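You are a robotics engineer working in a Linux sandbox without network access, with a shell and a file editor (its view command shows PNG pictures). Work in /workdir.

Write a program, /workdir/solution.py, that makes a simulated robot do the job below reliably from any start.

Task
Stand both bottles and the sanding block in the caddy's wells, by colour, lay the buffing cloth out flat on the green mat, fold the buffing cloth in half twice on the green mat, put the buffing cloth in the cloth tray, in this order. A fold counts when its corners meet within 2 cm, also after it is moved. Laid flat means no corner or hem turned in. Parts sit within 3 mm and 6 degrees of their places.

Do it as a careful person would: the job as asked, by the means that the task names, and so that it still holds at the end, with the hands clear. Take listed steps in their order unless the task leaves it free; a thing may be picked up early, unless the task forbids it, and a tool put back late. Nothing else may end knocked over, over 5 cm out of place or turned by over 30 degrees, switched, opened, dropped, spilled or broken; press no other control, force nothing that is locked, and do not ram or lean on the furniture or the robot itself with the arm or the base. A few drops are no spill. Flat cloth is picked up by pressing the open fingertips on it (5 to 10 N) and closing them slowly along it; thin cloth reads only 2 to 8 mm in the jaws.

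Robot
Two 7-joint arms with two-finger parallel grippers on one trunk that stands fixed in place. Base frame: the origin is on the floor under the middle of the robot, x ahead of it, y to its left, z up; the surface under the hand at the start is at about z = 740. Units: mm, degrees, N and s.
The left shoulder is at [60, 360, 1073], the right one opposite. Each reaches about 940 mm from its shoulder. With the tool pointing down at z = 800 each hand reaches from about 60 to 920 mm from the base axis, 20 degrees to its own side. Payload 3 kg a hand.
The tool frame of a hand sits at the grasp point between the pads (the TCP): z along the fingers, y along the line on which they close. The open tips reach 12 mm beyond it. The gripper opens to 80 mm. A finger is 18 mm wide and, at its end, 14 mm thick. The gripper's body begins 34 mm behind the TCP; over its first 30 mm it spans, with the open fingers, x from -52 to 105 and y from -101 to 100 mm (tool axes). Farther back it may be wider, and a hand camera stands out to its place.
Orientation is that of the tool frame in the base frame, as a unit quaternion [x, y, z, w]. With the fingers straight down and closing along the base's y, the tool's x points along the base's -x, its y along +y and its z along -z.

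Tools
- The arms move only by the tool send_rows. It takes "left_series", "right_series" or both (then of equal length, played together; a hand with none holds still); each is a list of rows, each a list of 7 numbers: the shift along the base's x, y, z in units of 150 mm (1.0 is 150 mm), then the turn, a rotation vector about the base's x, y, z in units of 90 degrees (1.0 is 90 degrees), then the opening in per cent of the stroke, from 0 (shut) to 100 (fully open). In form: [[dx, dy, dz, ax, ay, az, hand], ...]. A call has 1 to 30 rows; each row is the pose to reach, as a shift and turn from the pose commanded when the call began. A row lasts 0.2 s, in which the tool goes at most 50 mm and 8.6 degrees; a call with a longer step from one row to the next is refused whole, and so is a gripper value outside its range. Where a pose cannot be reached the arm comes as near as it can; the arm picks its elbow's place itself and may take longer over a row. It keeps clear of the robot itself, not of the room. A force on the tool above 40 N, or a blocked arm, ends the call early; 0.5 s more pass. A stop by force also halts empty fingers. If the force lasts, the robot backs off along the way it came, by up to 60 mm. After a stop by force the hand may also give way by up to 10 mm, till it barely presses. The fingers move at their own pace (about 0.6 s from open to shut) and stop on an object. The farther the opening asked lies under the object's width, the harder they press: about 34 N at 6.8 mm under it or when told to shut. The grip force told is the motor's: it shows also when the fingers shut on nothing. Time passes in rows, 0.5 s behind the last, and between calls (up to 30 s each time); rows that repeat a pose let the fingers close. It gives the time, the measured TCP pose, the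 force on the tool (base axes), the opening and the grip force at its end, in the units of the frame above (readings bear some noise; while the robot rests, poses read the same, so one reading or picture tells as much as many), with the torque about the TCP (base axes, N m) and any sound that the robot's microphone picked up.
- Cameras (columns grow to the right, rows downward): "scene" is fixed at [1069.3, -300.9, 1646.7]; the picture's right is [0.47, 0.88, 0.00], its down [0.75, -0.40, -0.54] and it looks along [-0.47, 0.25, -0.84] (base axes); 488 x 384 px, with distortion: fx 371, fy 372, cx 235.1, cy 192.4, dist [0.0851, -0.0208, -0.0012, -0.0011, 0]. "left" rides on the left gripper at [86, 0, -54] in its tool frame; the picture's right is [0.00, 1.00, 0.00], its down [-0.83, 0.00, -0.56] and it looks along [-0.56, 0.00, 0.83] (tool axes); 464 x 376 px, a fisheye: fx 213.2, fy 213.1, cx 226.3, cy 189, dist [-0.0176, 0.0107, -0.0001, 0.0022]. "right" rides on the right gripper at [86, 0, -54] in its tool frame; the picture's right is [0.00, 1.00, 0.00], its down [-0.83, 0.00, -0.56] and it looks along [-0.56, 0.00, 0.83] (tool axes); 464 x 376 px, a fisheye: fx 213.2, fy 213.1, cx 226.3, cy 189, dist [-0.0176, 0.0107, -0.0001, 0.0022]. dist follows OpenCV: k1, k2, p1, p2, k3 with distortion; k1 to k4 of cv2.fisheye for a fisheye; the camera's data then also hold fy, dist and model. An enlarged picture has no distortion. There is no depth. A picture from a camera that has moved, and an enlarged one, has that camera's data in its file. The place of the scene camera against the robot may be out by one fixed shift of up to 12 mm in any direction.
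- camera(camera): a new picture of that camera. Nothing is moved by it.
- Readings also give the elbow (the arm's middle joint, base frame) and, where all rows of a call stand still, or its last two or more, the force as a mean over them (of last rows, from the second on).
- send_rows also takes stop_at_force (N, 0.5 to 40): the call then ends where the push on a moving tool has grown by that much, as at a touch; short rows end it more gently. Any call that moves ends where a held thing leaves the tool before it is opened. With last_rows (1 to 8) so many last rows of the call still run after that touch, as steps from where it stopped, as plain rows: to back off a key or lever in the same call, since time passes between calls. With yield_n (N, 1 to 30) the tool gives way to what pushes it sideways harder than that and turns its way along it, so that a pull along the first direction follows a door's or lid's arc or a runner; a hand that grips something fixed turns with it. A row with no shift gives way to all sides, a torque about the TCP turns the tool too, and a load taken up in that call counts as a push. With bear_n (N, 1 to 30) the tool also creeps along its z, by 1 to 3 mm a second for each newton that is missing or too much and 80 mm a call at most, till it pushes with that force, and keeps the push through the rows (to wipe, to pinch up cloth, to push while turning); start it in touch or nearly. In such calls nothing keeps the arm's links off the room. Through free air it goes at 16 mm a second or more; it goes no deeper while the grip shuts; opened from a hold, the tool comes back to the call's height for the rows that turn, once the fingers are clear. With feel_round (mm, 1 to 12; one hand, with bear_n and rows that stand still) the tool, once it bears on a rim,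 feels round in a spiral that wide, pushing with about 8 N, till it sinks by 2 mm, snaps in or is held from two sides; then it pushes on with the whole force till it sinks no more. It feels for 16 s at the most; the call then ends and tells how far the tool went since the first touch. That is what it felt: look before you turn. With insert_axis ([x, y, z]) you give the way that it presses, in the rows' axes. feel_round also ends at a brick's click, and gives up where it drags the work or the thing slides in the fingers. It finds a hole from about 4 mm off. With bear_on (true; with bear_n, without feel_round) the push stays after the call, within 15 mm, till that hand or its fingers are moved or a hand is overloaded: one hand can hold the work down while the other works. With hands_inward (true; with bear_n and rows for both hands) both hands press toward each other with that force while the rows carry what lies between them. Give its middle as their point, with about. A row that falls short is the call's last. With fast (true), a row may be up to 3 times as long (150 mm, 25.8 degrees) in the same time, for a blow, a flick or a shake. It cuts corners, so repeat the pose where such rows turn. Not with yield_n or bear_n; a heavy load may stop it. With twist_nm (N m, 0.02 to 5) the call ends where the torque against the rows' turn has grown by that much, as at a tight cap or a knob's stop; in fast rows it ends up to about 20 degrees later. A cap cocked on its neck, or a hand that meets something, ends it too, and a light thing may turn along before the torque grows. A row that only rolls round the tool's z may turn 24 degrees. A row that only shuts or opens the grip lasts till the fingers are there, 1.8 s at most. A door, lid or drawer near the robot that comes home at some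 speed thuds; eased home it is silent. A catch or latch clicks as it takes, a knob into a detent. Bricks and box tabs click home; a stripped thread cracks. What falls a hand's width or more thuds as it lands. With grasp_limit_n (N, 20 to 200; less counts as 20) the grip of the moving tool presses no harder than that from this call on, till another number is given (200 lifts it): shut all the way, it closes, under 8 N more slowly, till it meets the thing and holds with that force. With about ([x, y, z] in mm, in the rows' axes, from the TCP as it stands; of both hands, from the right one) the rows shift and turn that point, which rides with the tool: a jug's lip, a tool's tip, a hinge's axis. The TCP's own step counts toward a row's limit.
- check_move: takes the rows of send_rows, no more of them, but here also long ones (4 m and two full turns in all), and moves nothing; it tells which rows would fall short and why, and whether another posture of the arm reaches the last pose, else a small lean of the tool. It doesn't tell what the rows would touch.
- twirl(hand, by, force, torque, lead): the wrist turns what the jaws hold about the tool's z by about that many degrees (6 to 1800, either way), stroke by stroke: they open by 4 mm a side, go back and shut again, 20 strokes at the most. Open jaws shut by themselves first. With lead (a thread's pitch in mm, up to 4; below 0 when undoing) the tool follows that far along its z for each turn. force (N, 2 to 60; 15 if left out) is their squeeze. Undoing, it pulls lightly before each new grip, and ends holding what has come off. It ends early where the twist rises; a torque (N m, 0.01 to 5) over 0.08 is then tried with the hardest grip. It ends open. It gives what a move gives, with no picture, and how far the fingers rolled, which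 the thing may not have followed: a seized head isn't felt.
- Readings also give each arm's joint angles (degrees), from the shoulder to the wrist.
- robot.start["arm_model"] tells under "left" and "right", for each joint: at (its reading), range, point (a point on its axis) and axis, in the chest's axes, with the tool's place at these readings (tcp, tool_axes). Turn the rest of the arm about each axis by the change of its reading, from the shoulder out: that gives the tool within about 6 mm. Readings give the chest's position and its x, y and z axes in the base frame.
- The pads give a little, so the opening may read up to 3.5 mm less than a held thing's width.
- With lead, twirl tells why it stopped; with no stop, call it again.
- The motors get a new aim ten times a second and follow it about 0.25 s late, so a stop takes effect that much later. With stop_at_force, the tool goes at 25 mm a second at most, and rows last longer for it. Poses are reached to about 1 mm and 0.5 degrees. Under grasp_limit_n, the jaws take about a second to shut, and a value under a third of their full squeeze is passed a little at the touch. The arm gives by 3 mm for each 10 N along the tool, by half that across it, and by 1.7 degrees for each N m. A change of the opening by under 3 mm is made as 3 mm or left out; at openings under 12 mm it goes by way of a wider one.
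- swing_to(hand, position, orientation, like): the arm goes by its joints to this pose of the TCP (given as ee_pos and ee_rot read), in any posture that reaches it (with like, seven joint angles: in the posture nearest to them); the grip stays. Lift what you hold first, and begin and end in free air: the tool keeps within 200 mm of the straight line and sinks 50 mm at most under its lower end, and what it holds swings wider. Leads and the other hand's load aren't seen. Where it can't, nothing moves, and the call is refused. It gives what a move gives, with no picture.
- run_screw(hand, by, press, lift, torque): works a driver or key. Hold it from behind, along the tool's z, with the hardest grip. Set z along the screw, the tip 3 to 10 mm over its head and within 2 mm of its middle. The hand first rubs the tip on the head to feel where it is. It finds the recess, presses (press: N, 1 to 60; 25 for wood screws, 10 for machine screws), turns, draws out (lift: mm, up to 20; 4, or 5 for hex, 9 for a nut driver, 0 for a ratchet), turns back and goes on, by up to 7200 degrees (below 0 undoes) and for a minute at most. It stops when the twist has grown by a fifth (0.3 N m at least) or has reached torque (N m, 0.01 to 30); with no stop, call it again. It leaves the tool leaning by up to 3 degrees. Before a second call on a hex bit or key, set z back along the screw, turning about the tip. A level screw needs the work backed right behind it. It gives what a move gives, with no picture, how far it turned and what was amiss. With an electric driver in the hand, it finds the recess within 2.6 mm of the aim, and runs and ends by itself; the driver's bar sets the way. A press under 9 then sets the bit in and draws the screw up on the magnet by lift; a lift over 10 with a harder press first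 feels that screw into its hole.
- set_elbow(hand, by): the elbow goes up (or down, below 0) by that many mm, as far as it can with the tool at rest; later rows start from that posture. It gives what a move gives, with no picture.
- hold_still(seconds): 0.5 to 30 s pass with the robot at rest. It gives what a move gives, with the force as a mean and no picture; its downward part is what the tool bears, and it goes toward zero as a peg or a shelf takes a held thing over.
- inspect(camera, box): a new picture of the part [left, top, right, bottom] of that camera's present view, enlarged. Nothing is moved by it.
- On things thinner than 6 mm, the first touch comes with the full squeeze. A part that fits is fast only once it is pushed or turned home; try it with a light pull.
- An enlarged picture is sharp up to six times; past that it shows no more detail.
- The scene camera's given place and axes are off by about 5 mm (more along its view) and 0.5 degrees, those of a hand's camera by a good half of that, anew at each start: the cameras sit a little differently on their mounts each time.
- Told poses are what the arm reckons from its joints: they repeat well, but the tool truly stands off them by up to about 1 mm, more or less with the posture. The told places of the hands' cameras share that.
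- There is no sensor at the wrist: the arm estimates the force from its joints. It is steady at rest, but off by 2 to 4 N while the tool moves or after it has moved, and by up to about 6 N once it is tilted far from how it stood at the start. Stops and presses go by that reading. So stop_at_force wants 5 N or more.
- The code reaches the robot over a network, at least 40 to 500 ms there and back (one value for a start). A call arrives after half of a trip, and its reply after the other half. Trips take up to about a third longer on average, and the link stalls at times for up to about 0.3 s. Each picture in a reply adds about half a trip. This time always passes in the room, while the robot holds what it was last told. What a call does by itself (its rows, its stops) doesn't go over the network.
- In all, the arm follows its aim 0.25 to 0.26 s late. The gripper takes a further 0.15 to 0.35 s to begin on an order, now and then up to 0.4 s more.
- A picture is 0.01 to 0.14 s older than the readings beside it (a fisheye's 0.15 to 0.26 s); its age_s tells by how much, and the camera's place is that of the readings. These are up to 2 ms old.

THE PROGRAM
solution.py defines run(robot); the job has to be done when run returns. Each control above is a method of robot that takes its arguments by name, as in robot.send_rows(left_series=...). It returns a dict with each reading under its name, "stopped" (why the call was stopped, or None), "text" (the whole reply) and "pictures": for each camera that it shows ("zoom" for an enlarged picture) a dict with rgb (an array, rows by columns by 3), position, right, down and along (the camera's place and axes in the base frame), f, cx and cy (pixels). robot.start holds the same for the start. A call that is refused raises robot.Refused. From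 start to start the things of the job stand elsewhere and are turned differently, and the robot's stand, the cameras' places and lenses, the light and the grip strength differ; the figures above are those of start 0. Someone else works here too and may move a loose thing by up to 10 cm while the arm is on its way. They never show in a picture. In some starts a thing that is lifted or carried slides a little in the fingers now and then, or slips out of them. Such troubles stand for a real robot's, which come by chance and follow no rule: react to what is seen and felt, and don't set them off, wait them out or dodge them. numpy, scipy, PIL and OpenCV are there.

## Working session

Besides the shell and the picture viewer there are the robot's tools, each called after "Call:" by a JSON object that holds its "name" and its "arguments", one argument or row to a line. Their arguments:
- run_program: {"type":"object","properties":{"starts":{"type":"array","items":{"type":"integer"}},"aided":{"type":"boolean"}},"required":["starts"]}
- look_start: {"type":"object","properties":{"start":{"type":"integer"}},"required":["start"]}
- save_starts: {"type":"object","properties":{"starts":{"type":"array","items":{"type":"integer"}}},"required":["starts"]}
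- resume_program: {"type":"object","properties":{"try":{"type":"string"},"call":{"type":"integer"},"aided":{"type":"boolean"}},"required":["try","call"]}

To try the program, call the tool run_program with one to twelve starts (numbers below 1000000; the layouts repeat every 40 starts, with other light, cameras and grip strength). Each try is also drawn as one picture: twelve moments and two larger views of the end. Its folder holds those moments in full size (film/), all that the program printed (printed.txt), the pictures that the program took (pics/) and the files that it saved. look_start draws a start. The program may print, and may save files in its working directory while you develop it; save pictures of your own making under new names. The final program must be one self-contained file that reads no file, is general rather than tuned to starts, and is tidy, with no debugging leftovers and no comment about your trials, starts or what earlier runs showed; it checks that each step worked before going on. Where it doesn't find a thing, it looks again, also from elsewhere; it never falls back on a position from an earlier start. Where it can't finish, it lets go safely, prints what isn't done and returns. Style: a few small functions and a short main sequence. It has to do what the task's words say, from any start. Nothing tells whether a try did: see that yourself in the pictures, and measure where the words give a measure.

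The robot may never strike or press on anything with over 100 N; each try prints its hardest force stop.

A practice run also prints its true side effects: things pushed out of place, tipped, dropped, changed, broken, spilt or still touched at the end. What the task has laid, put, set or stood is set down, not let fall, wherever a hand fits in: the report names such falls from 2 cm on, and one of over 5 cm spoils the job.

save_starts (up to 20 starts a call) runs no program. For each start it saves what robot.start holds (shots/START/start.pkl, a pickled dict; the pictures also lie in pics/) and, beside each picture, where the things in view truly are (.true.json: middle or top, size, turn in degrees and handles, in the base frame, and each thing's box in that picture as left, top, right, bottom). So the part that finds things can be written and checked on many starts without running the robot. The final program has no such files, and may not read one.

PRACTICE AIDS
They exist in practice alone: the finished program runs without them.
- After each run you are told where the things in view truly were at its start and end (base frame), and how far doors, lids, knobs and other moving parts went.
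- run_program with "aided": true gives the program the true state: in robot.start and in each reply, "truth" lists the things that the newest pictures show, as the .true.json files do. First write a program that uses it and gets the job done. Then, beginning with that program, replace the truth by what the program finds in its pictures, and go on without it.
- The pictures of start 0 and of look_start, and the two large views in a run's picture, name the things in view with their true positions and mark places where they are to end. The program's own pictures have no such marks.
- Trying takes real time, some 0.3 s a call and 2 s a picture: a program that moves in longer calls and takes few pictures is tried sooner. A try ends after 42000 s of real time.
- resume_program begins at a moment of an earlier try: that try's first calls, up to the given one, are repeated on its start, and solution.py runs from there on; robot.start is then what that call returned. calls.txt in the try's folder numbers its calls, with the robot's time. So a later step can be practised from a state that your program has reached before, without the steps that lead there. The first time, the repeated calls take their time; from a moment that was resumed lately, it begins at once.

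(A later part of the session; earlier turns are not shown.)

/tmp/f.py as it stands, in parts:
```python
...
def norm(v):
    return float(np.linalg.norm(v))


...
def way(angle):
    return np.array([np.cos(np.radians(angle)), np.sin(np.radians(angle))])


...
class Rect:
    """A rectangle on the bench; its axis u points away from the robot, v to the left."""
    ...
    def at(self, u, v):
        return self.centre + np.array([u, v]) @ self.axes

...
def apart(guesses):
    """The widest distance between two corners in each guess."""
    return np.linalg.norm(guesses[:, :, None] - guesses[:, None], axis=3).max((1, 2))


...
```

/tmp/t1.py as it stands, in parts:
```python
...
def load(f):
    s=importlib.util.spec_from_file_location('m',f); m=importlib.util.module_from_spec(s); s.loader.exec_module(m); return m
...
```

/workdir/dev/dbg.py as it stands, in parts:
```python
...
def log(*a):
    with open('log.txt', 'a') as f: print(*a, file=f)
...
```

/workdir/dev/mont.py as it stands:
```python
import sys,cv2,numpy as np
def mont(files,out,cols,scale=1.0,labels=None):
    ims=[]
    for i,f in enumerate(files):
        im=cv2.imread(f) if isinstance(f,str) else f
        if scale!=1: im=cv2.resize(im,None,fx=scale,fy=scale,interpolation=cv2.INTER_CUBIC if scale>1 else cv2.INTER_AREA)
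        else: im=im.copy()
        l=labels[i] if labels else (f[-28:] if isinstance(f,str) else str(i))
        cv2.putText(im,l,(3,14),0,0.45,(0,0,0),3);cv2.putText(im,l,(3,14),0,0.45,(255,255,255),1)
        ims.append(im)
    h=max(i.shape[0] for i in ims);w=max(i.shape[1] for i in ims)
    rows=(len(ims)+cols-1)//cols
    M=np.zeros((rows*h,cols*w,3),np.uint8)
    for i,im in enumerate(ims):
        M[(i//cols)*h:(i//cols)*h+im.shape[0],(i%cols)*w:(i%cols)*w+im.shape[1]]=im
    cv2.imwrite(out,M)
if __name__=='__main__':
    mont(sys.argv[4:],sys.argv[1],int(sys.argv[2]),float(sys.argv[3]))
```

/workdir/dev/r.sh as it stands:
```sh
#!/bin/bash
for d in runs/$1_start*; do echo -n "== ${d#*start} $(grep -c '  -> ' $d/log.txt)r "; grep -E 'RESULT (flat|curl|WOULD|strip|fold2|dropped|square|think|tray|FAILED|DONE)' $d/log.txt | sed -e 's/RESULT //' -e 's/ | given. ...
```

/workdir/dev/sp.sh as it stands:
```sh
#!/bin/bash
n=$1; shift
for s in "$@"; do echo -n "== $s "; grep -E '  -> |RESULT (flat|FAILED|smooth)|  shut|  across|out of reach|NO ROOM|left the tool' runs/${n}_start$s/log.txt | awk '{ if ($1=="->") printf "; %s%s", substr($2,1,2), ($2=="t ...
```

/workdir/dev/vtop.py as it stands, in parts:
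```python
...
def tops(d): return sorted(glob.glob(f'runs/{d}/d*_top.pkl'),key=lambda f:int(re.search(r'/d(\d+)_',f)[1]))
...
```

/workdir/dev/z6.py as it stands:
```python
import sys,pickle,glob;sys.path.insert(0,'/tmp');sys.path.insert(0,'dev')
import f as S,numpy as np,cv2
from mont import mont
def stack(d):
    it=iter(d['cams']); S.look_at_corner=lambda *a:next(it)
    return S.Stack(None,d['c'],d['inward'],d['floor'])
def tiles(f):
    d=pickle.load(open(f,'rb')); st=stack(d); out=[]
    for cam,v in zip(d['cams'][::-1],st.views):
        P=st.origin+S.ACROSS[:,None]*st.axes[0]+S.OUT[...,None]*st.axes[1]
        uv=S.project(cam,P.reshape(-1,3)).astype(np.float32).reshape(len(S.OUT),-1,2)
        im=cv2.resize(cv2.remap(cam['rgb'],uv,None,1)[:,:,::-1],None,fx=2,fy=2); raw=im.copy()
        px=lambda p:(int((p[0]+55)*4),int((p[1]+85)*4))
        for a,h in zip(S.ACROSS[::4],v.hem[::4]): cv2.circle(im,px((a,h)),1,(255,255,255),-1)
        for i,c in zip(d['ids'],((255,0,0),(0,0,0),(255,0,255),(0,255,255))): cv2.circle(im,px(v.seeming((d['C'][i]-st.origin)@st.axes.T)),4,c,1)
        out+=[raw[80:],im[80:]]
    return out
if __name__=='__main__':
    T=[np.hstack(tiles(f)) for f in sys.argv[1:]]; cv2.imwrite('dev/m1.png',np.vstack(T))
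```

Call:
{"name": "run_program", "arguments": {
  "starts": [166,168,172,176,201,203,204,205,209,210,211,215],
  "aided": true
}}

```text
start 166: the program ran to its end; ended at 1524 s after 630 calls; force stops 1, the hardest at 44 N; side effects: none; picture: runs/198_start166/film.png
truly, at the start (base frame, mm): polish bottle middle [523.0, 111.0, 790.0], turned 143.0 degrees; sealant bottle middle [874.0, 12.0, 786.0], turned 113.0 degrees; sanding block middle [604.0, 213.0, 763.0], turned -174.0 degrees; buffing cloth middle [796.0, -281.0, 759.0], its own corners [[747.0, -244.0, 743.0], [695.0, -300.0, 768.0], [840.0, -295.0, 743.0], [838.0, -186.0, 743.0]], 27% lying open; green mat top [748.0, -235.0, 742.0], turned -104.0 degrees; cloth tray top [692.0, -598.0, 744.0], turned -119.0 degrees
truly, at the end (base frame, mm): polish bottle middle [683.0, 58.0, 798.0], turned 168.0 degrees; sealant bottle middle [740.0, 45.0, 794.0], turned -172.0 degrees; sanding block middle [799.0, 30.0, 771.0], turned -14.0 degrees; buffing cloth middle [682.0, -605.0, 749.0], its own corners [[665.0, -506.0, 749.0], [651.0, -513.0, 745.0], [649.0, -515.0, 757.0], [649.0, -510.0, 748.0]], 27% lying open; green mat top [748.0, -235.0, 742.0], turned -104.0 degrees; cloth tray top [692.0, -598.0, 744.0], turned -119.0 degrees

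start 168: the program ran to its end; ended at 733 s after 362 calls; force stops 0; side effects: none; picture: runs/198_start168/film.png
truly, at the start (base frame, mm): polish bottle middle [382.0, 305.0, 790.0], turned 10.0 degrees; sealant bottle middle [746.0, 487.0, 786.0], turned 31.0 degrees; sanding block middle [570.0, 453.0, 763.0], turned -23.0 degrees; buffing cloth middle [795.0, 211.0, 761.0], its own corners [[737.0, 230.0, 743.0], [708.0, 159.0, 754.0], [852.0, 227.0, 746.0], [837.0, 322.0, 754.0]], 24% lying open; green mat top [728.0, 127.0, 742.0], turned -80.0 degrees; cloth tray top [667.0, -244.0, 744.0], turned -74.0 degrees; cloth tray middle [667.0, -244.0, 752.0], turned -74.0 degrees; blue test lead middle [531.0, 743.0, 742.0]
truly, at the end (base frame, mm): polish bottle middle [553.0, 370.0, 798.0], turned 64.0 degrees; sealant bottle middle [610.0, 381.0, 794.0], turned 57.0 degrees; sanding block middle [671.0, 390.0, 771.0], turned 10.0 degrees; buffing cloth middle [676.0, -250.0, 748.0], its own corners [[595.0, -189.0, 746.0], [594.0, -189.0, 751.0], [596.0, -198.0, 754.0], [594.0, -195.0, 745.0]], 25% lying open; green mat top [728.0, 127.0, 742.0], turned -80.0 degrees; cloth tray top [667.0, -244.0, 744.0], turned -74.0 degrees

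start 172: the program ran to its end; ended at 1073 s after 497 calls; force stops 1, the hardest at 47 N; side effects: none; picture: runs/198_start172/film.png
truly, at the start (base frame, mm): polish bottle middle [434.0, 390.0, 790.0], turned -80.0 degrees; sealant bottle middle [597.0, 360.0, 786.0], turned -23.0 degrees; sanding block middle [666.0, 415.0, 763.0], turned 30.0 degrees; buffing cloth middle [685.0, 35.0, 764.0], its own corners [[624.0, 109.0, 743.0], [599.0, 32.0, 760.0], [769.0, 46.0, 743.0], [734.0, 107.0, 764.0]], 22% lying open; green mat top [680.0, 2.0, 742.0], turned -88.0 degrees; cloth tray top [650.0, -344.0, 744.0], turned -91.0 degrees; polishing caddy middle [600.0, 270.0, 754.0], turned 2.0 degrees; red test lead middle [570.0, 539.0, 742.0]; red plug middle [690.0, 518.0, 746.0], turned -88.0 degrees; red plug middle [688.0, 568.0, 746.0], turned -88.0 degrees; blue test lead middle [567.0, 639.0, 742.0]; cloth tray middle [650.0, -344.0, 752.0], turned -91.0 degrees; blue plug middle [686.0, 618.0, 746.0], turned -88.0 degrees; right lamp cluster middle [785.0, 591.0, 804.0], turned -88.0 degrees; blue plug middle [685.0, 668.0, 746.0], turned -88.0 degrees
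truly, at the end (base frame, mm): polish bottle middle [538.0, 268.0, 798.0], turned -49.0 degrees; sealant bottle middle [596.0, 270.0, 794.0], turned 5.0 degrees; sanding block middle [658.0, 273.0, 771.0], turned -177.0 degrees; buffing cloth middle [658.0, -363.0, 749.0], its own corners [[599.0, -289.0, 748.0], [585.0, -297.0, 754.0], [594.0, -297.0, 756.0], [590.0, -295.0, 745.0]], 25% lying open; green mat top [680.0, 2.0, 742.0], turned -88.0 degrees; cloth tray top [650.0, -344.0, 744.0], turned -91.0 degrees

start 176: the program ran to its end; ended at 760 s after 341 calls; force stops 0; side effects: none; picture: runs/198_start176/film.png
truly, at the start (base frame, mm): polish bottle middle [577.0, 442.0, 790.0], turned 43.0 degrees; sealant bottle middle [776.0, 553.0, 786.0], turned -138.0 degrees; sanding block middle [706.0, 540.0, 763.0], turned -161.0 degrees; buffing cloth middle [726.0, 51.0, 761.0], its own corners [[687.0, 90.0, 743.0], [637.0, 21.0, 757.0], [748.0, 90.0, 748.0], [761.0, 142.0, 745.0]], 20% lying open; green mat top [739.0, 107.0, 742.0], turned -79.0 degrees; cloth tray top [715.0, -262.0, 744.0], turned -65.0 degrees; blue test lead middle [530.0, 719.0, 742.0]; cloth tray middle [715.0, -262.0, 752.0], turned -65.0 degrees; red test lead middle [549.0, 621.0, 742.0]
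truly, at the end (base frame, mm): polish bottle middle [558.0, 347.0, 798.0], turned 62.0 degrees; sealant bottle middle [615.0, 358.0, 794.0], turned 124.0 degrees; sanding block middle [676.0, 370.0, 771.0], turned 11.0 degrees; buffing cloth middle [730.0, -264.0, 749.0], its own corners [[647.0, -213.0, 746.0], [640.0, -219.0, 755.0], [645.0, -220.0, 754.0], [645.0, -216.0, 745.0]], 26% lying open; green mat top [739.0, 107.0, 742.0], turned -79.0 degrees; cloth tray top [715.0, -262.0, 744.0], turned -65.0 degrees

start 201: the program ran to its end; ended at 747 s after 356 calls; force stops 0; side effects: none; picture: runs/198_start201/film.png
truly, at the start (base frame, mm): polish bottle middle [469.0, 362.0, 790.0], turned 165.0 degrees; sealant bottle middle [713.0, 391.0, 786.0], turned 54.0 degrees; sanding block middle [623.0, 385.0, 763.0], turned 14.0 degrees; buffing cloth middle [671.0, 63.0, 763.0], its own corners [[608.0, 92.0, 746.0], [598.0, 2.0, 760.0], [725.0, 95.0, 743.0], [688.0, 166.0, 743.0]], 23% lying open; green mat top [676.0, 39.0, 742.0], turned -90.0 degrees; cloth tray top [654.0, -304.0, 744.0], turned -100.0 degrees; polishing caddy middle [609.0, 310.0, 754.0], turned 0.0 degrees; red test lead middle [590.0, 580.0, 742.0]; red plug middle [709.0, 554.0, 746.0], turned -90.0 degrees; red plug middle [709.0, 604.0, 746.0], turned -90.0 degrees; blue test lead middle [591.0, 680.0, 742.0]
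truly, at the end (base frame, mm): polish bottle middle [546.0, 310.0, 798.0], turned 179.0 degrees; sealant bottle middle [604.0, 310.0, 794.0], turned 85.0 degrees; sanding block middle [666.0, 309.0, 771.0], turned -1.0 degrees; buffing cloth middle [653.0, -317.0, 748.0], its own corners [[595.0, -236.0, 746.0], [591.0, -239.0, 745.0], [593.0, -239.0, 757.0], [596.0, -236.0, 751.0]], 25% lying open; green mat top [676.0, 39.0, 742.0], turned -90.0 degrees; cloth tray top [654.0, -304.0, 744.0], turned -100.0 degrees

start 203: the program ran to its end; ended at 2888 s after 1275 calls; force stops 0; side effects: none; picture: runs/198_start203/film.png
truly, at the start (base frame, mm): polish bottle middle [803.0, -376.0, 790.0], turned 156.0 degrees; sealant bottle middle [525.0, -371.0, 786.0], turned -92.0 degrees; sanding block middle [627.0, -382.0, 763.0], turned -106.0 degrees; buffing cloth middle [662.0, -12.0, 762.0], its own corners [[716.0, -37.0, 743.0], [752.0, 25.0, 758.0], [599.0, -42.0, 743.0], [603.0, -103.0, 747.0]], 23% lying open; green mat top [650.0, -18.0, 742.0], turned 93.0 degrees; cloth tray top [747.0, 352.0, 744.0], turned 92.0 degrees; wiring chart middle [408.0, -823.0, 930.0], turned 93.0 degrees; cloth tray middle [747.0, 352.0, 752.0], turned 92.0 degrees; right lamp cluster middle [559.0, -609.0, 804.0], turned 93.0 degrees; breakout box middle [562.0, -814.0, 786.0], turned 93.0 degrees
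truly, at the end (base frame, mm): polish bottle middle [799.0, -280.0, 798.0], turned 117.0 degrees; sealant bottle middle [740.0, -283.0, 794.0], turned -66.0 degrees; sanding block middle [678.0, -287.0, 771.0], turned -177.0 degrees; buffing cloth middle [571.0, -89.0, 749.0], its own corners [[536.0, -179.0, 747.0], [515.0, -166.0, 743.0], [518.0, -167.0, 755.0], [516.0, -165.0, 753.0]], 26% lying open; green mat top [650.0, -18.0, 742.0], turned 93.0 degrees; cloth tray top [747.0, 352.0, 744.0], turned 92.0 degrees; right lamp cluster middle [559.0, -609.0, 804.0], turned 93.0 degrees
The job is not done: time

start 204: the program ran to its end; ended at 1689 s after 691 calls; force stops 1, the hardest at 48 N; side effects: none; picture: runs/198_start204/film.png
truly, at the start (base frame, mm): polish bottle middle [500.0, 271.0, 790.0], turned -180.0 degrees; sealant bottle middle [717.0, 332.0, 786.0], turned 171.0 degrees; sanding block middle [834.0, 325.0, 763.0], turned 152.0 degrees; buffing cloth middle [665.0, 28.0, 765.0], its own corners [[630.0, 94.0, 743.0], [582.0, 19.0, 763.0], [744.0, 19.0, 743.0], [751.0, 83.0, 754.0]], 23% lying open; green mat top [695.0, -17.0, 742.0], turned -94.0 degrees; cloth tray top [596.0, -376.0, 744.0], turned -103.0 degrees; polishing caddy middle [645.0, 258.0, 754.0], turned -4.0 degrees; red test lead middle [644.0, 529.0, 742.0]; red plug middle [760.0, 495.0, 746.0], turned -94.0 degrees; cloth tray middle [596.0, -376.0, 752.0], turned -103.0 degrees; red plug middle [764.0, 545.0, 746.0], turned -94.0 degrees; right lamp cluster middle [863.0, 558.0, 804.0], turned -94.0 degrees; blue test lead middle [651.0, 629.0, 742.0]; blue plug middle [767.0, 595.0, 746.0], turned -94.0 degrees; blue plug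 middle [771.0, 645.0, 746.0], turned -94.0 degrees
truly, at the end (base frame, mm): polish bottle middle [583.0, 263.0, 798.0], turned -161.0 degrees; sealant bottle middle [641.0, 259.0, 794.0], turned 164.0 degrees; sanding block middle [703.0, 254.0, 771.0], turned 176.0 degrees; buffing cloth middle [607.0, -372.0, 751.0], its own corners [[571.0, -275.0, 752.0], [563.0, -284.0, 747.0], [567.0, -284.0, 759.0], [573.0, -287.0, 753.0]], 26% lying open; green mat top [695.0, -17.0, 742.0], turned -94.0 degrees; cloth tray top [596.0, -376.0, 744.0], turned -103.0 degrees

start 205: the program ran to its end; ended at 1960 s after 825 calls; force stops 0; side effects: none; picture: runs/198_start205/film.png
truly, at the start (base frame, mm): polish bottle middle [763.0, -383.0, 790.0], turned -50.0 degrees; sealant bottle middle [537.0, -292.0, 786.0], turned -34.0 degrees; sanding block middle [659.0, -336.0, 763.0], turned -30.0 degrees; buffing cloth middle [646.0, 117.0, 762.0], its own corners [[696.0, 48.0, 743.0], [738.0, 115.0, 757.0], [568.0, 120.0, 743.0], [608.0, 59.0, 754.0]], 24% lying open; green mat top [686.0, 50.0, 742.0], turned 86.0 degrees; cloth tray top [773.0, 383.0, 744.0], turned 80.0 degrees; wiring chart middle [339.0, -717.0, 930.0], turned 86.0 degrees; left lamp cluster middle [488.0, -933.0, 804.0], turned 86.0 degrees; breakout box middle [494.0, -728.0, 786.0], turned 86.0 degrees; green plug middle [606.0, -661.0, 746.0], turned 86.0 degrees; blue plug middle [610.0, -611.0, 746.0], turned 86.0 degrees; right lamp cluster middle [518.0, -525.0, 804.0], turned 86.0 degrees; blue plug middle [613.0, -562.0, 746.0], turned 86.0 degrees
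truly, at the end (base frame, mm): polish bottle middle [798.0, -229.0, 798.0], turned -67.0 degrees; sealant bottle middle [741.0, -224.0, 794.0], turned -72.0 degrees; sanding block middle [679.0, -220.0, 771.0], turned -4.0 degrees; buffing cloth middle [779.0, 393.0, 749.0], its own corners [[693.0, 344.0, 756.0], [707.0, 335.0, 764.0], [697.0, 340.0, 747.0], [700.0, 338.0, 745.0]], 26% lying open; green mat top [686.0, 50.0, 742.0], turned 86.0 degrees; cloth tray top [773.0, 383.0, 744.0], turned 80.0 degrees; right lamp cluster middle [518.0, -525.0, 804.0], turned 86.0 degrees; wiring chart middle [339.0, -717.0, 930.0], turned 86.0 degrees

start 209: the program ran to its end; ended at 3298 s after 1345 calls; force stops 1, the hardest at 58 N; side effects: none; picture: runs/198_start209/film.png
truly, at the start (base frame, mm): polish bottle middle [442.0, 392.0, 790.0], turned 20.0 degrees; sealant bottle middle [742.0, 475.0, 786.0], turned -79.0 degrees; sanding block middle [531.0, 466.0, 763.0], turned 99.0 degrees; buffing cloth middle [697.0, 166.0, 764.0], its own corners [[642.0, 178.0, 743.0], [634.0, 95.0, 753.0], [737.0, 210.0, 743.0], [690.0, 285.0, 751.0]], 21% lying open; green mat top [695.0, 104.0, 742.0], turned -82.0 degrees; cloth tray top [690.0, -249.0, 744.0], turned -79.0 degrees; blue test lead middle [515.0, 725.0, 742.0]; red test lead middle [529.0, 626.0, 742.0]; cloth tray middle [690.0, -249.0, 752.0], turned -79.0 degrees
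truly, at the end (base frame, mm): polish bottle middle [527.0, 354.0, 798.0], turned 6.0 degrees; sealant bottle middle [583.0, 360.0, 794.0], turned -54.0 degrees; sanding block middle [644.0, 370.0, 771.0], turned 8.0 degrees; buffing cloth middle [566.0, 107.0, 745.0], its own corners [[489.0, -27.0, 743.0], [494.0, 247.0, 743.0], [487.0, 242.0, 744.0], [521.0, -51.0, 743.0]], 51% lying open; green mat top [695.0, 104.0, 742.0], turned -82.0 degrees; cloth tray top [690.0, -249.0, 744.0], turned -79.0 degrees
The job is not done: time

start 210: the program ran to its end; ended at 1704 s after 667 calls; force stops 3, the hardest at 64 N; side effects: none; picture: runs/198_start210/film.png
truly, at the start (base frame, mm): polish bottle middle [723.0, -358.0, 790.0], turned -23.0 degrees; sealant bottle middle [512.0, -224.0, 786.0], turned -68.0 degrees; sanding block middle [518.0, -330.0, 763.0], turned 68.0 degrees; buffing cloth middle [532.0, 72.0, 763.0], its own corners [[583.0, 62.0, 743.0], [606.0, 138.0, 762.0], [506.0, 39.0, 754.0], [528.0, -27.0, 746.0]], 21% lying open; green mat top [627.0, 96.0, 742.0], turned 87.0 degrees; cloth tray top [695.0, 418.0, 744.0], turned 85.0 degrees; right lamp cluster middle [466.0, -481.0, 804.0], turned 87.0 degrees; cloth tray middle [695.0, 418.0, 752.0], turned 85.0 degrees; red plug middle [568.0, -417.0, 746.0], turned 87.0 degrees; red plug middle [565.0, -467.0, 746.0], turned 87.0 degrees; polishing caddy middle [680.0, -178.0, 754.0], turned 177.0 degrees; blue plug middle [562.0, -517.0, 746.0], turned 87.0 degrees; red test lead middle [685.0, -449.0, 742.0]; blue plug middle [559.0, -566.0, 746.0], turned 87.0 degrees; blue test lead middle [679.0, -549.0, 742.0]; green plug middle [556.0, -616.0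, 746.0], turned 87.0 degrees
truly, at the end (base frame, mm): polish bottle middle [742.0, -182.0, 798.0], turned -40.0 degrees; sealant bottle middle [684.0, -179.0, 794.0], turned -85.0 degrees; sanding block middle [623.0, -174.0, 771.0], turned 177.0 degrees; buffing cloth middle [709.0, 417.0, 749.0], its own corners [[651.0, 334.0, 751.0], [644.0, 343.0, 748.0], [647.0, 346.0, 756.0], [646.0, 340.0, 745.0]], 27% lying open; green mat top [627.0, 96.0, 742.0], turned 87.0 degrees; cloth tray top [695.0, 418.0, 744.0], turned 85.0 degrees; right lamp cluster middle [466.0, -481.0, 804.0], turned 87.0 degrees; wiring chart middle [290.0, -675.0, 930.0], turned 87.0 degrees

start 211: the program ran to its end; ended at 730 s after 332 calls; force stops 0; side effects: none; picture: runs/198_start211/film.png
truly, at the start (base frame, mm): polish bottle middle [938.0, -283.0, 790.0], turned -44.0 degrees; sealant bottle middle [469.0, -95.0, 786.0], turned 95.0 degrees; sanding block middle [856.0, -231.0, 763.0], turned -79.0 degrees; buffing cloth middle [661.0, 138.0, 764.0], its own corners [[701.0, 85.0, 743.0], [754.0, 136.0, 759.0], [579.0, 119.0, 743.0], [617.0, 55.0, 746.0]], 23% lying open; green mat top [698.0, 151.0, 742.0], turned 88.0 degrees; cloth tray top [759.0, 524.0, 744.0], turned 113.0 degrees; right lamp cluster middle [552.0, -430.0, 804.0], turned 88.0 degrees; cloth tray middle [759.0, 524.0, 752.0], turned 113.0 degrees; red plug middle [653.0, -363.0, 746.0], turned 88.0 degrees; polishing caddy middle [759.0, -122.0, 754.0], turned 178.0 degrees; red plug middle [651.0, -413.0, 746.0], turned 88.0 degrees; blue plug middle [649.0, -463.0, 746.0], turned 88.0 degrees; red test lead middle [771.0, -392.0, 742.0]; blue plug middle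 [648.0, -513.0, 746.0], turned 88.0 degrees
truly, at the end (base frame, mm): polish bottle middle [820.0, -123.0, 798.0], turned -81.0 degrees; sealant bottle middle [763.0, -121.0, 794.0], turned -14.0 degrees; sanding block middle [701.0, -119.0, 771.0], turned -2.0 degrees; buffing cloth middle [759.0, 534.0, 748.0], its own corners [[723.0, 446.0, 749.0], [729.0, 439.0, 749.0], [732.0, 440.0, 746.0], [727.0, 440.0, 745.0]], 26% lying open; green mat top [698.0, 151.0, 742.0], turned 88.0 degrees; cloth tray top [759.0, 524.0, 744.0], turned 113.0 degrees; wiring chart middle [382.0, -629.0, 930.0], turned 88.0 degrees; right lamp cluster middle [552.0, -430.0, 804.0], turned 88.0 degrees

start 215: the program ran to its end; ended at 1590 s after 748 calls; force stops 0; side effects: none; picture: runs/198_start215/film.png
truly, at the start (base frame, mm): polish bottle middle [963.0, -307.0, 790.0], turned 12.0 degrees; sealant bottle middle [617.0, -353.0, 786.0], turned -155.0 degrees; sanding block middle [695.0, -257.0, 763.0], turned -53.0 degrees; buffing cloth middle [751.0, 13.0, 763.0], its own corners [[817.0, -12.0, 743.0], [830.0, 68.0, 770.0], [699.0, -29.0, 749.0], [746.0, -82.0, 745.0]], 22% lying open; green mat top [724.0, 32.0, 742.0], turned 98.0 degrees; cloth tray top [680.0, 388.0, 744.0], turned 114.0 degrees; wiring chart middle [545.0, -791.0, 930.0], turned 98.0 degrees; cloth tray middle [680.0, 388.0, 752.0], turned 114.0 degrees; right lamp cluster middle [679.0, -565.0, 804.0], turned 98.0 degrees
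truly, at the end (base frame, mm): polish bottle middle [891.0, -218.0, 798.0], turned -28.0 degrees; sealant bottle middle [834.0, -225.0, 794.0], turned 153.0 degrees; sanding block middle [772.0, -234.0, 771.0], turned 8.0 degrees; buffing cloth middle [695.0, 397.0, 749.0], its own corners [[675.0, 300.0, 745.0], [682.0, 309.0, 754.0], [670.0, 295.0, 753.0], [679.0, 299.0, 746.0]], 26% lying open; green mat top [724.0, 32.0, 742.0], turned 98.0 degrees; cloth tray top [680.0, 388.0, 744.0], turned 114.0 degrees
```

```bash
cd /workdir; dev/r.sh 198 | cut -c1-1300
```

```text
== 166 18r F0.97;FAILED the first fold was not made;F0.97;B 9,-8,10 n83;A 15,2,10;B 6,-0,9;A 12,6,10;f 2.6 2.3 0;SQ 4,-2,11 -10,7,11 -24,-8,26 =29/36~27 n84 et12 es15;WOULD sweep;SQ 6,-4,7 -9,7,8 -16,5,22 =24/28~24 n90 es13;SQ 10,-4,5 -2,6,5 -3,5,18 =16/21~19 n91 es10;T 7,-5,12 -4,5,11 -28,14,10 =39/39~34 n89;WOULD ratchet 0 31;T 14,-10,6 9,-5,9 -4,0,13 =20/21~16 eh8;WOULD ratchet 18 22;T 12,-10,4 2,3,3 -3,1,12 =18/20~17 es7;DONE (18, 20);
== 168 3r F0.97;B 8,-7,2;A 12,8,-3;B 5,-2,1;f 3.1 4.2 30;SQ 2,-5,1 1,-3,8 -12,-6,10 =14/17~19;SQ 12,-3,0 11,-1,5 -1,0,8 =13/15~15;T 6,-2,1 4,-1,7 -19,3,9 =25/26~27;WOULD ratchet 0 25;T 6,-2,1 6,-1,6 -3,-1,9 =9/12~11;DONE (9, 12);
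== 172 4r F0.97;B -6,-4,12;A 9,1,3;B 3,-2,12;A 12,7,1;f 2.9 2.8 30;SQ 1,-4,7 -5,-8,20 -42,-4,8 =43/43~44 n73 es16 eh11;WOULD sweep2;SQ 2,-5,7 -2,-5,14 -26,-2,8 =28/28~41 n79 et15 es21;WOULD sweep2;SQ 1,-5,5 -4,-6,13 -30,0,7 =31/31~43 n78 et15 es23;WOULD ratchet 30 14;SQ 14,-9,1 19,-12,9 2,-9,8 =22/24~26 n84 et21 es32 eh14;SQ 20,-7,0 32,-6,8 16,1,7 =32/33~30 n81 et21 es22;WOULD ratchet 21 30;SQ 20,-6,0 24,12,4 33,-2,14 =33/36~33 n89 eh11;SQ 17,-6,0 16,12,5 18,4,7 =20/21~23 eh12;SQ 17,-6,0 14,13,5 14,4,7 =19/20~19;T 8,-6,2 4,9,6 4,4,12 =16/16~24 eb10;T 7,-8,2 1,7,6 0,0,10 =16/17~22 eb11;T 6,-9,3 -1,5,7 -1,-2,11 =16/16~19 eb10;T 6,-9,3 -2,5,9 -2,-4,11 =16/17~17 eb7;DONE (16, 17);
== 176 4r F0.98;B 6,-8,1;A 10,7,-1;B 3,2,1;f 2.7 11.3 20;SQ 0,-4,1 -5,7,10 -16,4,9 =18/20~18 n93 eh9;SQ 2,-4,1 -3,7,8 -5,4,8 =13/15~12 eh9;T 2,-3,2 -2,6,11 -14,5,9 =18/20~19 n91 eh7;T 2,-3,1 -2,6,10 -4,1,9 =9/13~12;DONE (9, 13);
== 201 4r F0.97;B 2,-7,3;A 3,-1,2;B 3,-1,3;A 9,9,1;f 2.8 11.0 30;SQ 2,-4,1 -9,-5,11 -17,-8,18 =19/26~24 n89 eh9;WOULD sweep;SQ 1,-4,1 -10,-5,10 -15,-6,15 =16/22~22 n90;SQ 3,-2,1 -2,-1,8 -4,-1,14 =7/15~13 n91;T 1,-3,1 -10,-2,8 -23,5,14 =25/28~27 n89 eh10;T 3,-4,1 4,-5,6 0,-2,12 =6/12~12;DONE (6, 12);
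== 203 16r F0.95;B -16,22,-7 n76 et10;A 12,19,0;B -2,8,-3 n79 et14;A 11,14,-2;f 2.6 1.8 30;SQ -3,7,-4 -21,-3,31 -29,-8,11 =30/41~37 n81 et18 es13 eh21;WOULD sweep;SQ 2,3,0 -19,18,21 -20,7,9 =26/34~21 es16 eh13;SQ 7,-1,0 -13,16,20 -7,0,12 =27/34~18 es14 eh12;SQ 10,-3,0 -11,17,19 -6,1,11 =29/35~19 es12 eh13 eb7;SQ 11,-4,0 -9,17,19 -6,2,11 =29/35~18 es10 eh14 eb8;T 8,-0,0 -16,18,20 -19,-1,9 =30/36~28 es15 eh10;WOULD ratchet 0 16;T 14,-2,0 -9,18,19 -7,1,10 =31/36~20 es11 eh11 eb7;FAILED the corners of the folded cloth do not meet;F0.95;B -24,-24,-6 n76 et15 eb11;A 20,9,1 et13;B -21,-7,-1 n82 et17 eb7;A 27,16,0 et13;B -14,-9,0 et15;FAILED a corner of the first fold is tucked under;F0.96;B 4,-17,6;A 22,-19,-6 n83 et16 eb8;B 5,-6,7;A 29,2,-1 et12;B 6,-2,6;A 27,7,-1 et14;f 2.6 2.8 30;SQ 5,-5,6 -20,7,13 -18,6,16 =27/28~24 n84 es9 eh10;WOULD sweep;SQ 5,-6,5 -13,11,9 -13,14,10 =27/27~22 n92 eh8;SQ 14,-17,4 -1,1,10 -2,3,12 =25/26~22;WOULD ratchet 16 22;SQ 17,-18,4 -1,-1,10 2,-3,12 =25/25~22;FAILED the corners of the folded cloth do not meet;
== 204 3r F0.98;B 8,-10,-1;A 9,-13,2;B 5,-4,1;A 15,4,1;f 3.0 2.8 30;SQ 8,-5,4 -5,-6,9 -12,-5,13 =20/22~20 n91;WOULD sweep;SQ 9,-3,5 -5,-5,7 -10,1,12 =19/20~18;SQ 11,-4,3 0,-3,6 -1,1,12 =13/16~14;T 9,-6,4 -8,-13,9 -24,-11,12 =33/34~33 n92;WOULD ratchet 0 28;T 11,-4,5 1,-10,6 1,-4,12 =12/13~15;DONE (12, 13);
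== 205 14r F0.98;B 4,-15,4;A 25,-8,0 et10;B 5,-3,6;A 11,-5,0 et12;f 2.3 2.7 30;SQ -4,4,4 -18,-15,14 -26,-9,27 =27/38~39 n80 es12 eh9;WOULD sweep2;SQ -5,4,4 -10,-10,22 -18,2,12 =18/26~21 n92 es12;SQ -4,4,3 -3,-8,21 -10,4,12 =14/23~14 es12;T -4,4,3 -11,-9,22 -23,5,13 =24/27~25 n93 es12;T -1,3,2 2,-7,19 -5,8,11 =17/20~12 es11 eh7;DONE (17, 20);
== 209 21r F0.96;B -3,-7,3;A 18,11,0 et15;B 2,-2,4;A 15,4,0 et15;f 3.1 9.9 30;SQ 1,-2,4 -24,26,13 -24,-11,29 =38/41~37 n78 et20 es32 eh14;WOULD sweep2;SQ 1,-2,4 -22,26,10 -13,2,15 =37/37~40 n91 es9 eh9;WOULD ratchet 27 22;SQ 4,-5,3 -10,13,17 -6,-8,16 =23/27~19 n91 es10 eh9;SQ 4,-5,3 -10,14,17 -2,-8,17 =23/27~19 n90 es12 eh11;SQ 4,-5,2 -8,15,15 2,-5,18 =23/27~18 n88 es14 eh13;T 5,-9,4 -8,4,22 -2,-20,14 =24/26~24 n90 es18 eh9;T 6,-9,3 -5,12,15 2,-5,19 =23/26~20 n87 es14 eh13;FAILED a corner of the cloth is turned in;F0.96;B -25,-13,0 et12;A 23,24,-2 n80 et16;B 1,-7,1 n82 et12;A 27,33,0 n59 et16;B 2,-6,0 n83 et13;A 27,29,0 n66 et20;FAILED the corners of the first fold do not meet;
== 210 9r F0.98;B 3,-8,2;A 11,6,2;B 5,-2,1;f 3.2 9.4 30;SQ 2,-2,2 -3,-2,9 -22,-5,23 =25/33~32 n82 es8 eh8;WOULD sweep;SQ 2,-2,2 -3,-3,7 -20,-0,21 =23/30~30 n83 es7 eh8;WOULD sweep2;SQ 2,-2,2 -2,-2,7 -21,-4,21 =23/30~30 n83 es8 eh7;SQ 16,-1,0 20,1,3 1,2,20 =20/26~23 n88 eh10;WOULD ratchet 26 30;SQ 17,-2,0 16,6,4 -0,5,20 =18/27~22 n86 eh17;WOULD ratchet 18 22;SQ 18,-1,0 16,6,3 2,4,19 =18/25~20 n86 eh20;FAILED a corner of the cloth is turned in;F0.98;B -1,-2,2;A 12,4,6;B 3,-0,3;A 14,6,8;f 2.5 2.9 30;SQ 2,-2,5 -8,7,3 -14,5,11 =18/19~20 n92 es7 eh9;SQ 7,-5,5 -3,4,1 -1,-1,9 =13/13~13 es9;T 6,-5,8 -3,2,2 -15,1,8 =22/22~22 n93;WOULD ratchet 0 13;T 6,-4,6 -3,2,3 -6,-2,11 =13/14~15;DONE (13, 14);
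== 211 3r F0.97;B -3,-10,2;A 5,0,-1;B 3,-3,0;A 13,9,-4;f 3.0 9.8 30;SQ 2,-5,1 -9,0,4 -15,-2,6 =17/18~18;SQ 3,-5,1 -2,2,3 -4,1,5 =10/11~9;T 0,-5,2 -3,-3,5 -28,5,6 =30/30~27 n93 es8;WOULD ratchet 17 30;T 2,-5,1 2,-1,4 -7,1,4 =11/11~12 et9 es8 eh7;DONE (11, 11);
== 215 10r F0.98;B -4,-11,12;A 10,7,2;B 3,-3,13;f 2.6 3.1 30;SQ 0,-3,14 -2,-8,16 -35,-22,27 =41/49~41 n77 et26 es11 eh9;WOULD sweep2;SQ 2,-4,13 -1,-0,16 -18,-6,21 =20/28~29 n84;WOULD sweep2;SQ 3,-3,13 -0,-1,15 -16,-2,21 =18/26~28 n84;SQ 9,-2,8 7,-0,9 2,-2,20 =9/20~19 n87;T 2,-6,12 5,-7,15 -10,-12,21 =16/26~26 n83;T 5,-5,11 8,-6,14 -2,-5,21 =9/22~22 n84;FAILED a corner of the cloth is turned in;F0.95;B -4,-10,3;A 4,9,-2;B 3,1,0;A 7,12,-3;A 7,7,-1;D 2.0 2.6;B -14,5,0;A 4,18,7;B 4,-1,1;A 11,16,2;A 12,11,2 n85;f 2.6 2.0 30;SQ 4,-1,1 5,12,7 3,-8,11 =20/21~20 n93;WOULD ratchet 11 14;SQ 4,-1,1 6,13,9 1,-4,9 =17/17~19;T 3,-3,1 2,7,8 -4,-11,9 =18/18~18 eh10;DONE (18, 18);
```

```bash
cd /workdir && cat > dev/z9.py <<'E'
import sys; sys.path.insert(0,'dev')
from z6 import *
F=[]
for s in sys.argv[2:]:
    fs=sorted(glob.glob(f'runs/{sys.argv[1]}_start{s}/c*_strip.pkl')); ns=[int(f.split('/c')[1][:3]) for f in fs]
    F+=[f for i,f in enumerate(fs) if i<2 or ns[i]-ns[i-2]>7]
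mont([cv2.resize(tiles(f)[1],(275,238)) for f in F],'dev/m1.png',6,1,[f.split('start')[1][:-10] for f in F])
E
rm -f dev/m1.png; python3 dev/z9.py 198 203 209 205 166 172 215 210 211
```

```text
(no output)
```

View /workdir/dev/m1.png

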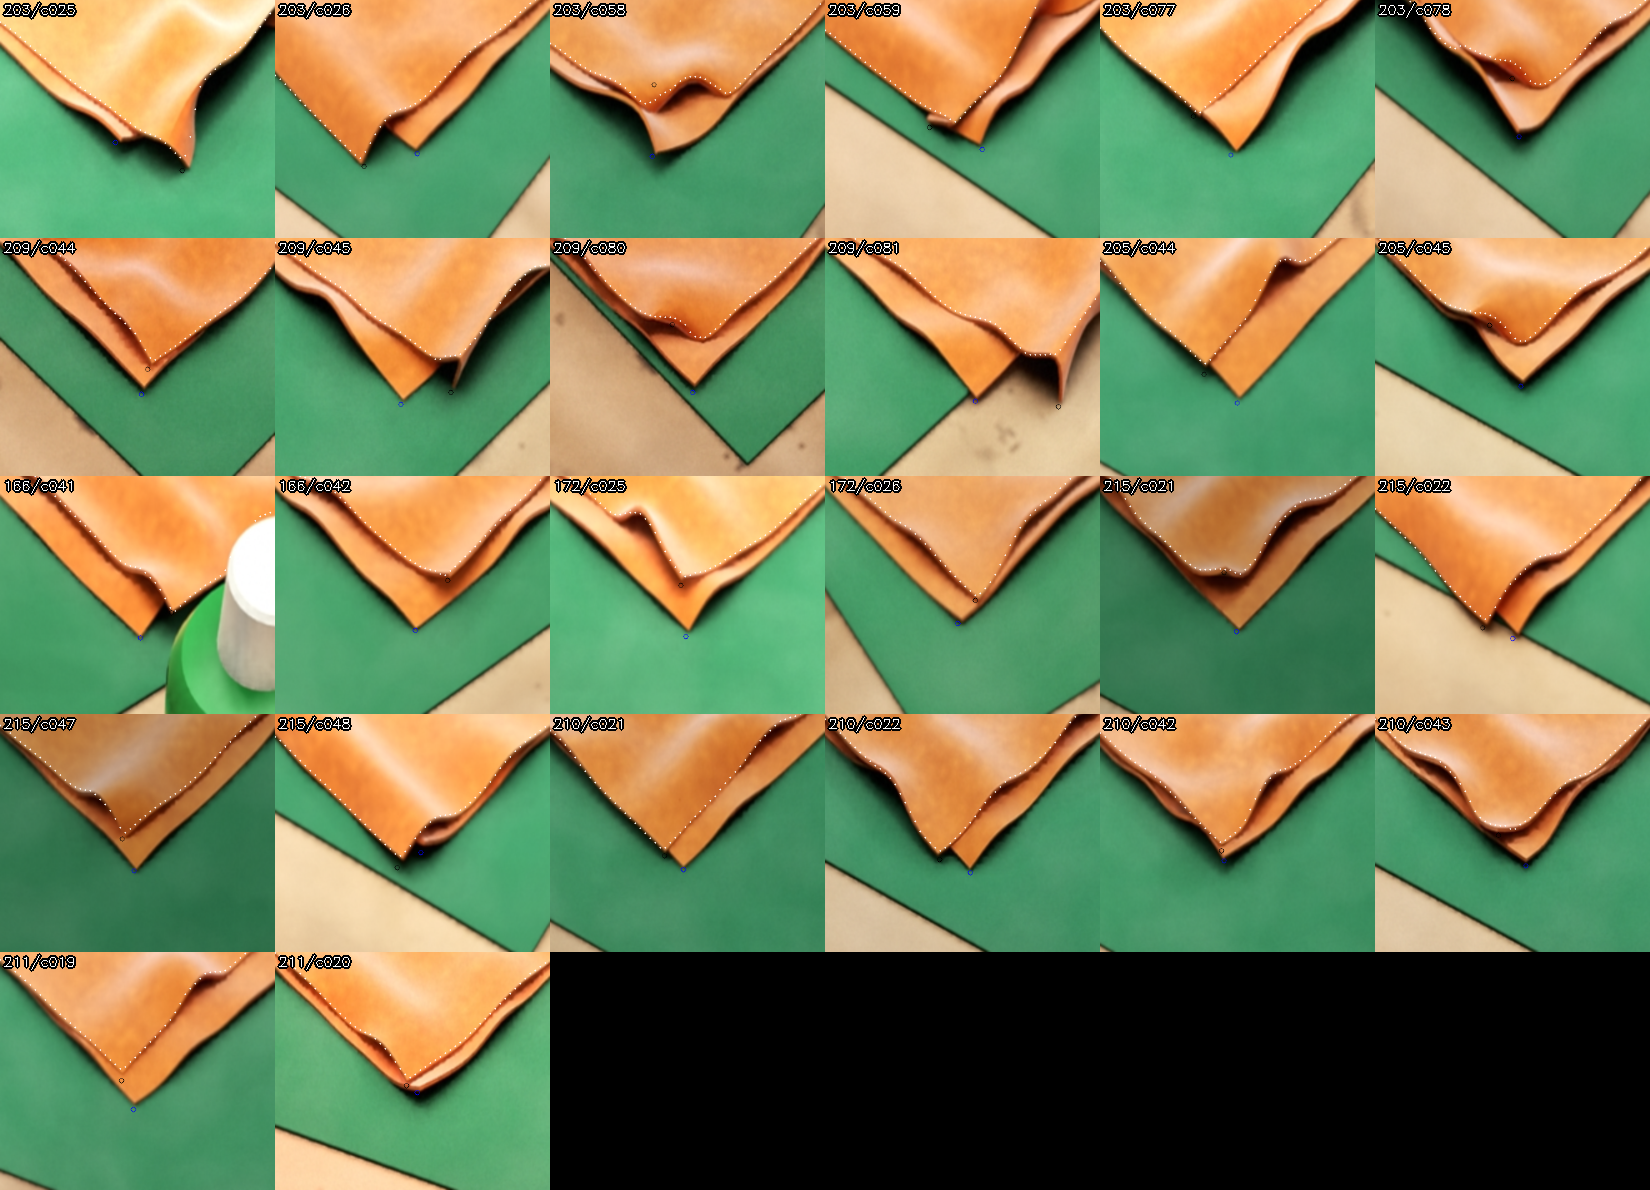

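```bash
cd /workdir && cat > dev/z10.py <<'E'
import sys,pickle,re,glob;sys.path.insert(0,'/tmp');sys.path.insert(0,'dev')
import f as S,numpy as np
from z6 import stack
nums=lambda s:np.array([float(x) for x in re.findall(r'-?\d+\.?\d*',s)])
def job(d):
    L=open(d+'/log.txt').read().split('\n'); tops=sorted(glob.glob(d+'/d*_top.pkl'))
    if not tops: return ''
    mat=S.Rect(*pickle.load(open(tops[0],'rb'))[3]); H=['']*4; nt=0; end=None; C=None; n=0
    for l in L:
        if re.match(r'd\d+_topc? ',l) and '[[' in l:
            C=nums(l[l.index('[['):])[:12].reshape(4,3)
            if end is not None:
                for i in range(4):
                    if S.norm(C[i,:2]-end)<42: H[i]+='IS'[(nt-1)%2]
            end=None
        elif l.startswith('  -> tip'):
            v=nums(l[10:]); end=mat.at(*v[:2])+180*S.way(v[2]+mat.angle); nt+=1; n+=1
        elif l.startswith('  -> '):
            v=nums(l[4:]); n+=1
            for s in (1,-1):
                for i in range(4):
                    r=S.norm(C[i,:2]-v[2:4]-s*v[1]/2*S.way(v[4])); H[i]+='E' if r<32 else 'w' if r<55 else ''
        elif l.startswith('RESULT flat'): break
    fs=sorted(glob.glob(d+'/c*_strip.pkl'))[:2]; sq=sorted(glob.glob(d+'/c*_square.pkl'))
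    if not fs or not sq: return ''
    D=[pickle.load(open(f,'rb')) for f in fs]; O=D[0]['order']; E=[]
    for q in D:
        st=stack(q); E.append(f"e{S.norm((st.top-q['C'][q['ids'][1]])[:2]):.0f}z{q['C'][q['ids'][1]][2]-743:.0f}")
    ns=[int(f.split('/c')[1][:3]) for f in sq]; k=max(i for i in range(len(ns)) if ns[i]-ns[0]==i); Z=pickle.load(open(sq[k],'rb'))['C'][O]
    return f'{d[5:].replace("_start","/")} n{n} ={S.apart(Z[None])[0]:.0f} | '+' | '.join(f'{r} {H[i]:5s} f{C[i,2]-743:.0f} {e} Z{z-743:.0f}' for r,i,e,z in zip('bhst',O,['',*E,''],Z[:,2]))
from multiprocessing import Pool
for o in Pool(2).map(job,sorted(glob.glob(f'runs/{sys.argv[1]}_*'))):
    if o: print(o)
E
OMP_NUM_THREADS=1 python3 dev/z10.py '19[578]'; dev/sp.sh 198 166 203 205 209 210 215 | cut -c1-700
```

```text
195/121 n5 =13 | b EEw   f9  Z0 | h       f0 e2z7 Z0 | s I     f0 e2z2 Z9 | t w     f1  Z11
195/123 n6 =17 | b Sw    f0  Z1 | h       f0 e3z4 Z0 | s IEwE  f0 e11z2 Z12 | t wwwEw f0  Z14
195/124 n3 =17 | b w     f0  Z0 | h I     f1 e0z2 Z1 | s       f0 e1z4 Z3 | t Ew    f0  Z6
195/125 n4 =21 | b w     f0  Z0 | h IS    f0 e3z4 Z4 | s       f0 e3z3 Z11 | t Ew    f2  Z21
195/126 n5 =16 | b S     f0  Z2 | h w     f12 e1z12 Z8 | s EEw   f3 e2z3 Z16 | t       f-2  Z10
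195/128 n3 =13 | b I     f8  Z0 | h w     f0 e2z3 Z2 | s Ew    f0 e0z0 Z11 | t       f0  Z12
195/129 n3 =19 | b I     f1  Z0 | h w     f0 e1z1 Z1 | s Ew    f0 e1z1 Z15 | t       f1  Z8
195/131 n4 =13 | b SEw   f0  Z6 | h E     f0 e1z7 Z5 | s I     f0 e1z6 Z7 | t w     f0  Z8
195/132 n11 =12 | b EEw   f13  Z5 | h ESE   f0 e2z2 Z6 | s I     f0 e1z5 Z12 | t IEISEw f3  Z13
195/135 n5 =15 | b       f7  Z0 | h IEw   f8 e1z2 Z2 | s Ew    f6 e3z9 Z9 | t I     f1  Z12
195/136 n15 =27 | b EEw   f0  Z5 | h ISSISw f0 e2z3 Z0 | s ISIEEw f0 e2z2 Z7 | t EEE   f0  Z7
195/90 n7 =14 | b ISw   f10  Z0 | h Ew    f0 e5z2 Z1 | s       f9 e1z7 Z0 | t SSEw  f3  Z10
197/160 n5 =15 | b w     f0  Z0 | h I     f1 e2z3 Z0 | s       f6 e1z7 Z1 | t ISEw  f0  Z4
197/162 n5 =15 | b Ew    f9  Z0 | h w     f0 e2z5 Z1 | s IEw   f0 e4z2 Z5 | t w     f0  Z4
197/167 n6 =7 | b IS    f0  Z2 | h w     f0 e3z4 Z3 | s EEEw  f0 e2z2 Z6 | t E     f0  Z8
197/173 n4 =11 | b E     f8  Z0 | h w     f0 e2z2 Z0 | s Sw    f0 e3z5 Z2 | t       f0  Z5
197/174 n3 =12 | b I     f10  Z0 | h w     f0 e3z6 Z6 | s Ew    f0 e2z0 Z8 | t       f0  Z9
197/176 n7 =15 | b I     f4  Z14 | h ISEw  f2 e2z3 Z3 | s ISSEw f0 e2z6 Z3 | t       f0  Z11
197/177 n3 =9 | b I     f0  Z0 | h w     f0 e1z5 Z2 | s Ew    f2 e2z2 Z6 | t       f1  Z9
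197/178 n20 =13 | b SEwEww f0  Z0 | h EEESEEw f2 e3z4 Z6 | s EwwEww f5 e2z9 Z8 | t wIIwwwSww f7  Z13
197/179 n5 =43 | b w     f6  Z0 | h II    f0 e2z1 Z0 | s       f7 e7z3 Z0 | t SEw   f0  Z9
198/166 n4 =21 | b S     f0  Z0 | h Ew    f1 e2z10 Z5 | s w     f-2 e1z10 Z5 | t       f1  Z18
198/168 n3 =15 | b IE    f0  Z0 | h w     f2 e1z2 Z0 | s w     f0 e3z0 Z5 | t       f0  Z8
198/172 n4 =20 | b w     f14  Z0 | h Iw    f4 e3z12 Z0 | s w     f0 e1z4 Z5 | t Ew    f0  Z7
198/176 n4 =15 | b IS    f0  Z0 | h ww    f0 e2z1 Z1 | s Ew    f0 e2z-1 Z8 | t IS    f0  Z8
198/201 n4 =15 | b Eww   f12  Z0 | h       f0 e2z3 Z1 | s I     f0 e2z2 Z8 | t ww    f4  Z14
198/203 n6 =35 | b Ew    f0  Z0 | h w     f0 e6z0 Z0 | s Iw    f0 e2z0 Z19 | t w     f0  Z11
198/204 n3 =16 | b ww    f0  Z1 | h I     f5 e1z5 Z4 | s       f0 e1z2 Z7 | t Ew    f5  Z13
198/205 n14 =23 | b EIEwww f11  Z0 | h EEEww f5 e2z4 Z3 | s ISSwEwwE f0 e7z4 Z21 | t Ewwwww f2  Z12
198/209 n14 =27 | b wwwEI f2  Z0 | h EEEww f3 e4z5 Z2 | s EEwwwww f3 e3z0 Z15 | t ISwEw f0  Z18
198/210 n5 =25 | b w     f6  Z0 | h II    f0 e1z2 Z0 | s       f1 e2z2 Z3 | t SEE   f13  Z19
198/211 n3 =11 | b I     f14  Z0 | h w     f0 e2z2 Z1 | s Ew    f1 e2z5 Z3 | t w     f0  Z5
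198/215 n5 =20 | b       f4  Z0 | h IEw   f15 e2z12 Z8 | s w     f0 e2z2 Z9 | t I     f9  Z20
== 166 ; ti.; ti.; sl263w75; SQ83w193[941/93][942/93]<flat>(11.1 2.6)<FAILED>; ti.; ti.L; ti.; ti.; ti.; ti.L; ti.; sl309w81; sl186w216; SQ117w205RRR; ti.L; sl146w197RR; sl267w107; SQ142w197[979/95][978/96]<flat>(9.6)
== 203 ; ti.; ti.; ti.; sl337w83; SQ136w193[980/96]L[977/95][009/0][999/0]; SQ17w210[980/96][967/95]<flat>LL<FAILED>; ti.L; ti.; ti.; sl344w82; sl249w137[788/77][808/79][829/82][829/82]; SQ53w196[934/91][930/9]<flat><FAILED>; ti.; sl302w113; SQ116w194[960/94][959/94][976/95][978/95]; SQ37w204[966/96][961/95][958/95][951/94]<flat>LL<FAILED>
== 205 ; ti.; ti.; sl303w137(2.7 0.4); ti.; ti.; sl271w141; sl126w215; SQ155w214[985/97][977/96][001/99][995/98]; SQ79w211[987/97][983/96][991/97][987/97]; sl107w213(2.3 9.4); SQ98w203[982/97][982/97][005/99][989/97]; SQ72w195[967/96][939/92][969/95][962/95]; sl118w210; SQ79w206[983/97][976/94]<flat>L(10.1)
== 209 ; ti.; sl327w133; ti.; sl309w81; sl314w133L; sl254w167; ti.; sl299w82L(8.8 4.1); sl300w84; SQ139w199L(2.4 10.5)[922/91][946/93][983/96][983/97]; SQ129w207[926/91][953/94][948/93][949/94]; sl106w210(3.4 10.2); SQ21w205[935/92][941/93][939/93][941/93]; SQ5w208[965/94][949/94][957/94][941/92]<flat>L(9.9)(11.2)<FAILED>; ti.; ti.(0.0); ti.; ti.; sl322w140; SQ125w192[944/94][948/93][949/93][951/93]; SQ93w203[953/94][951/93][959/94][947/93]<flat>(2.7 11.2)<FAILED>
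== 210 ; ti.; ti.; ti.; sl332w82; SQ84w187[929/91][931/92]<flat>(9.7)L<FAILED>; ti.; ti.; sl273w165; SQ97w206[971/95][972/95]<flat>(9.7)
== 215 ; ti.L; ti.(11.1); ti.L; sl283w152; SQ123w200[984/96][997/97]<flat>(9.5)<FAILED>; ti.(0.0); ti.L(9.4); ti.L(8.7); sl259w138; SQ88w196[980/95][965/94]<flat>(11.1)
```

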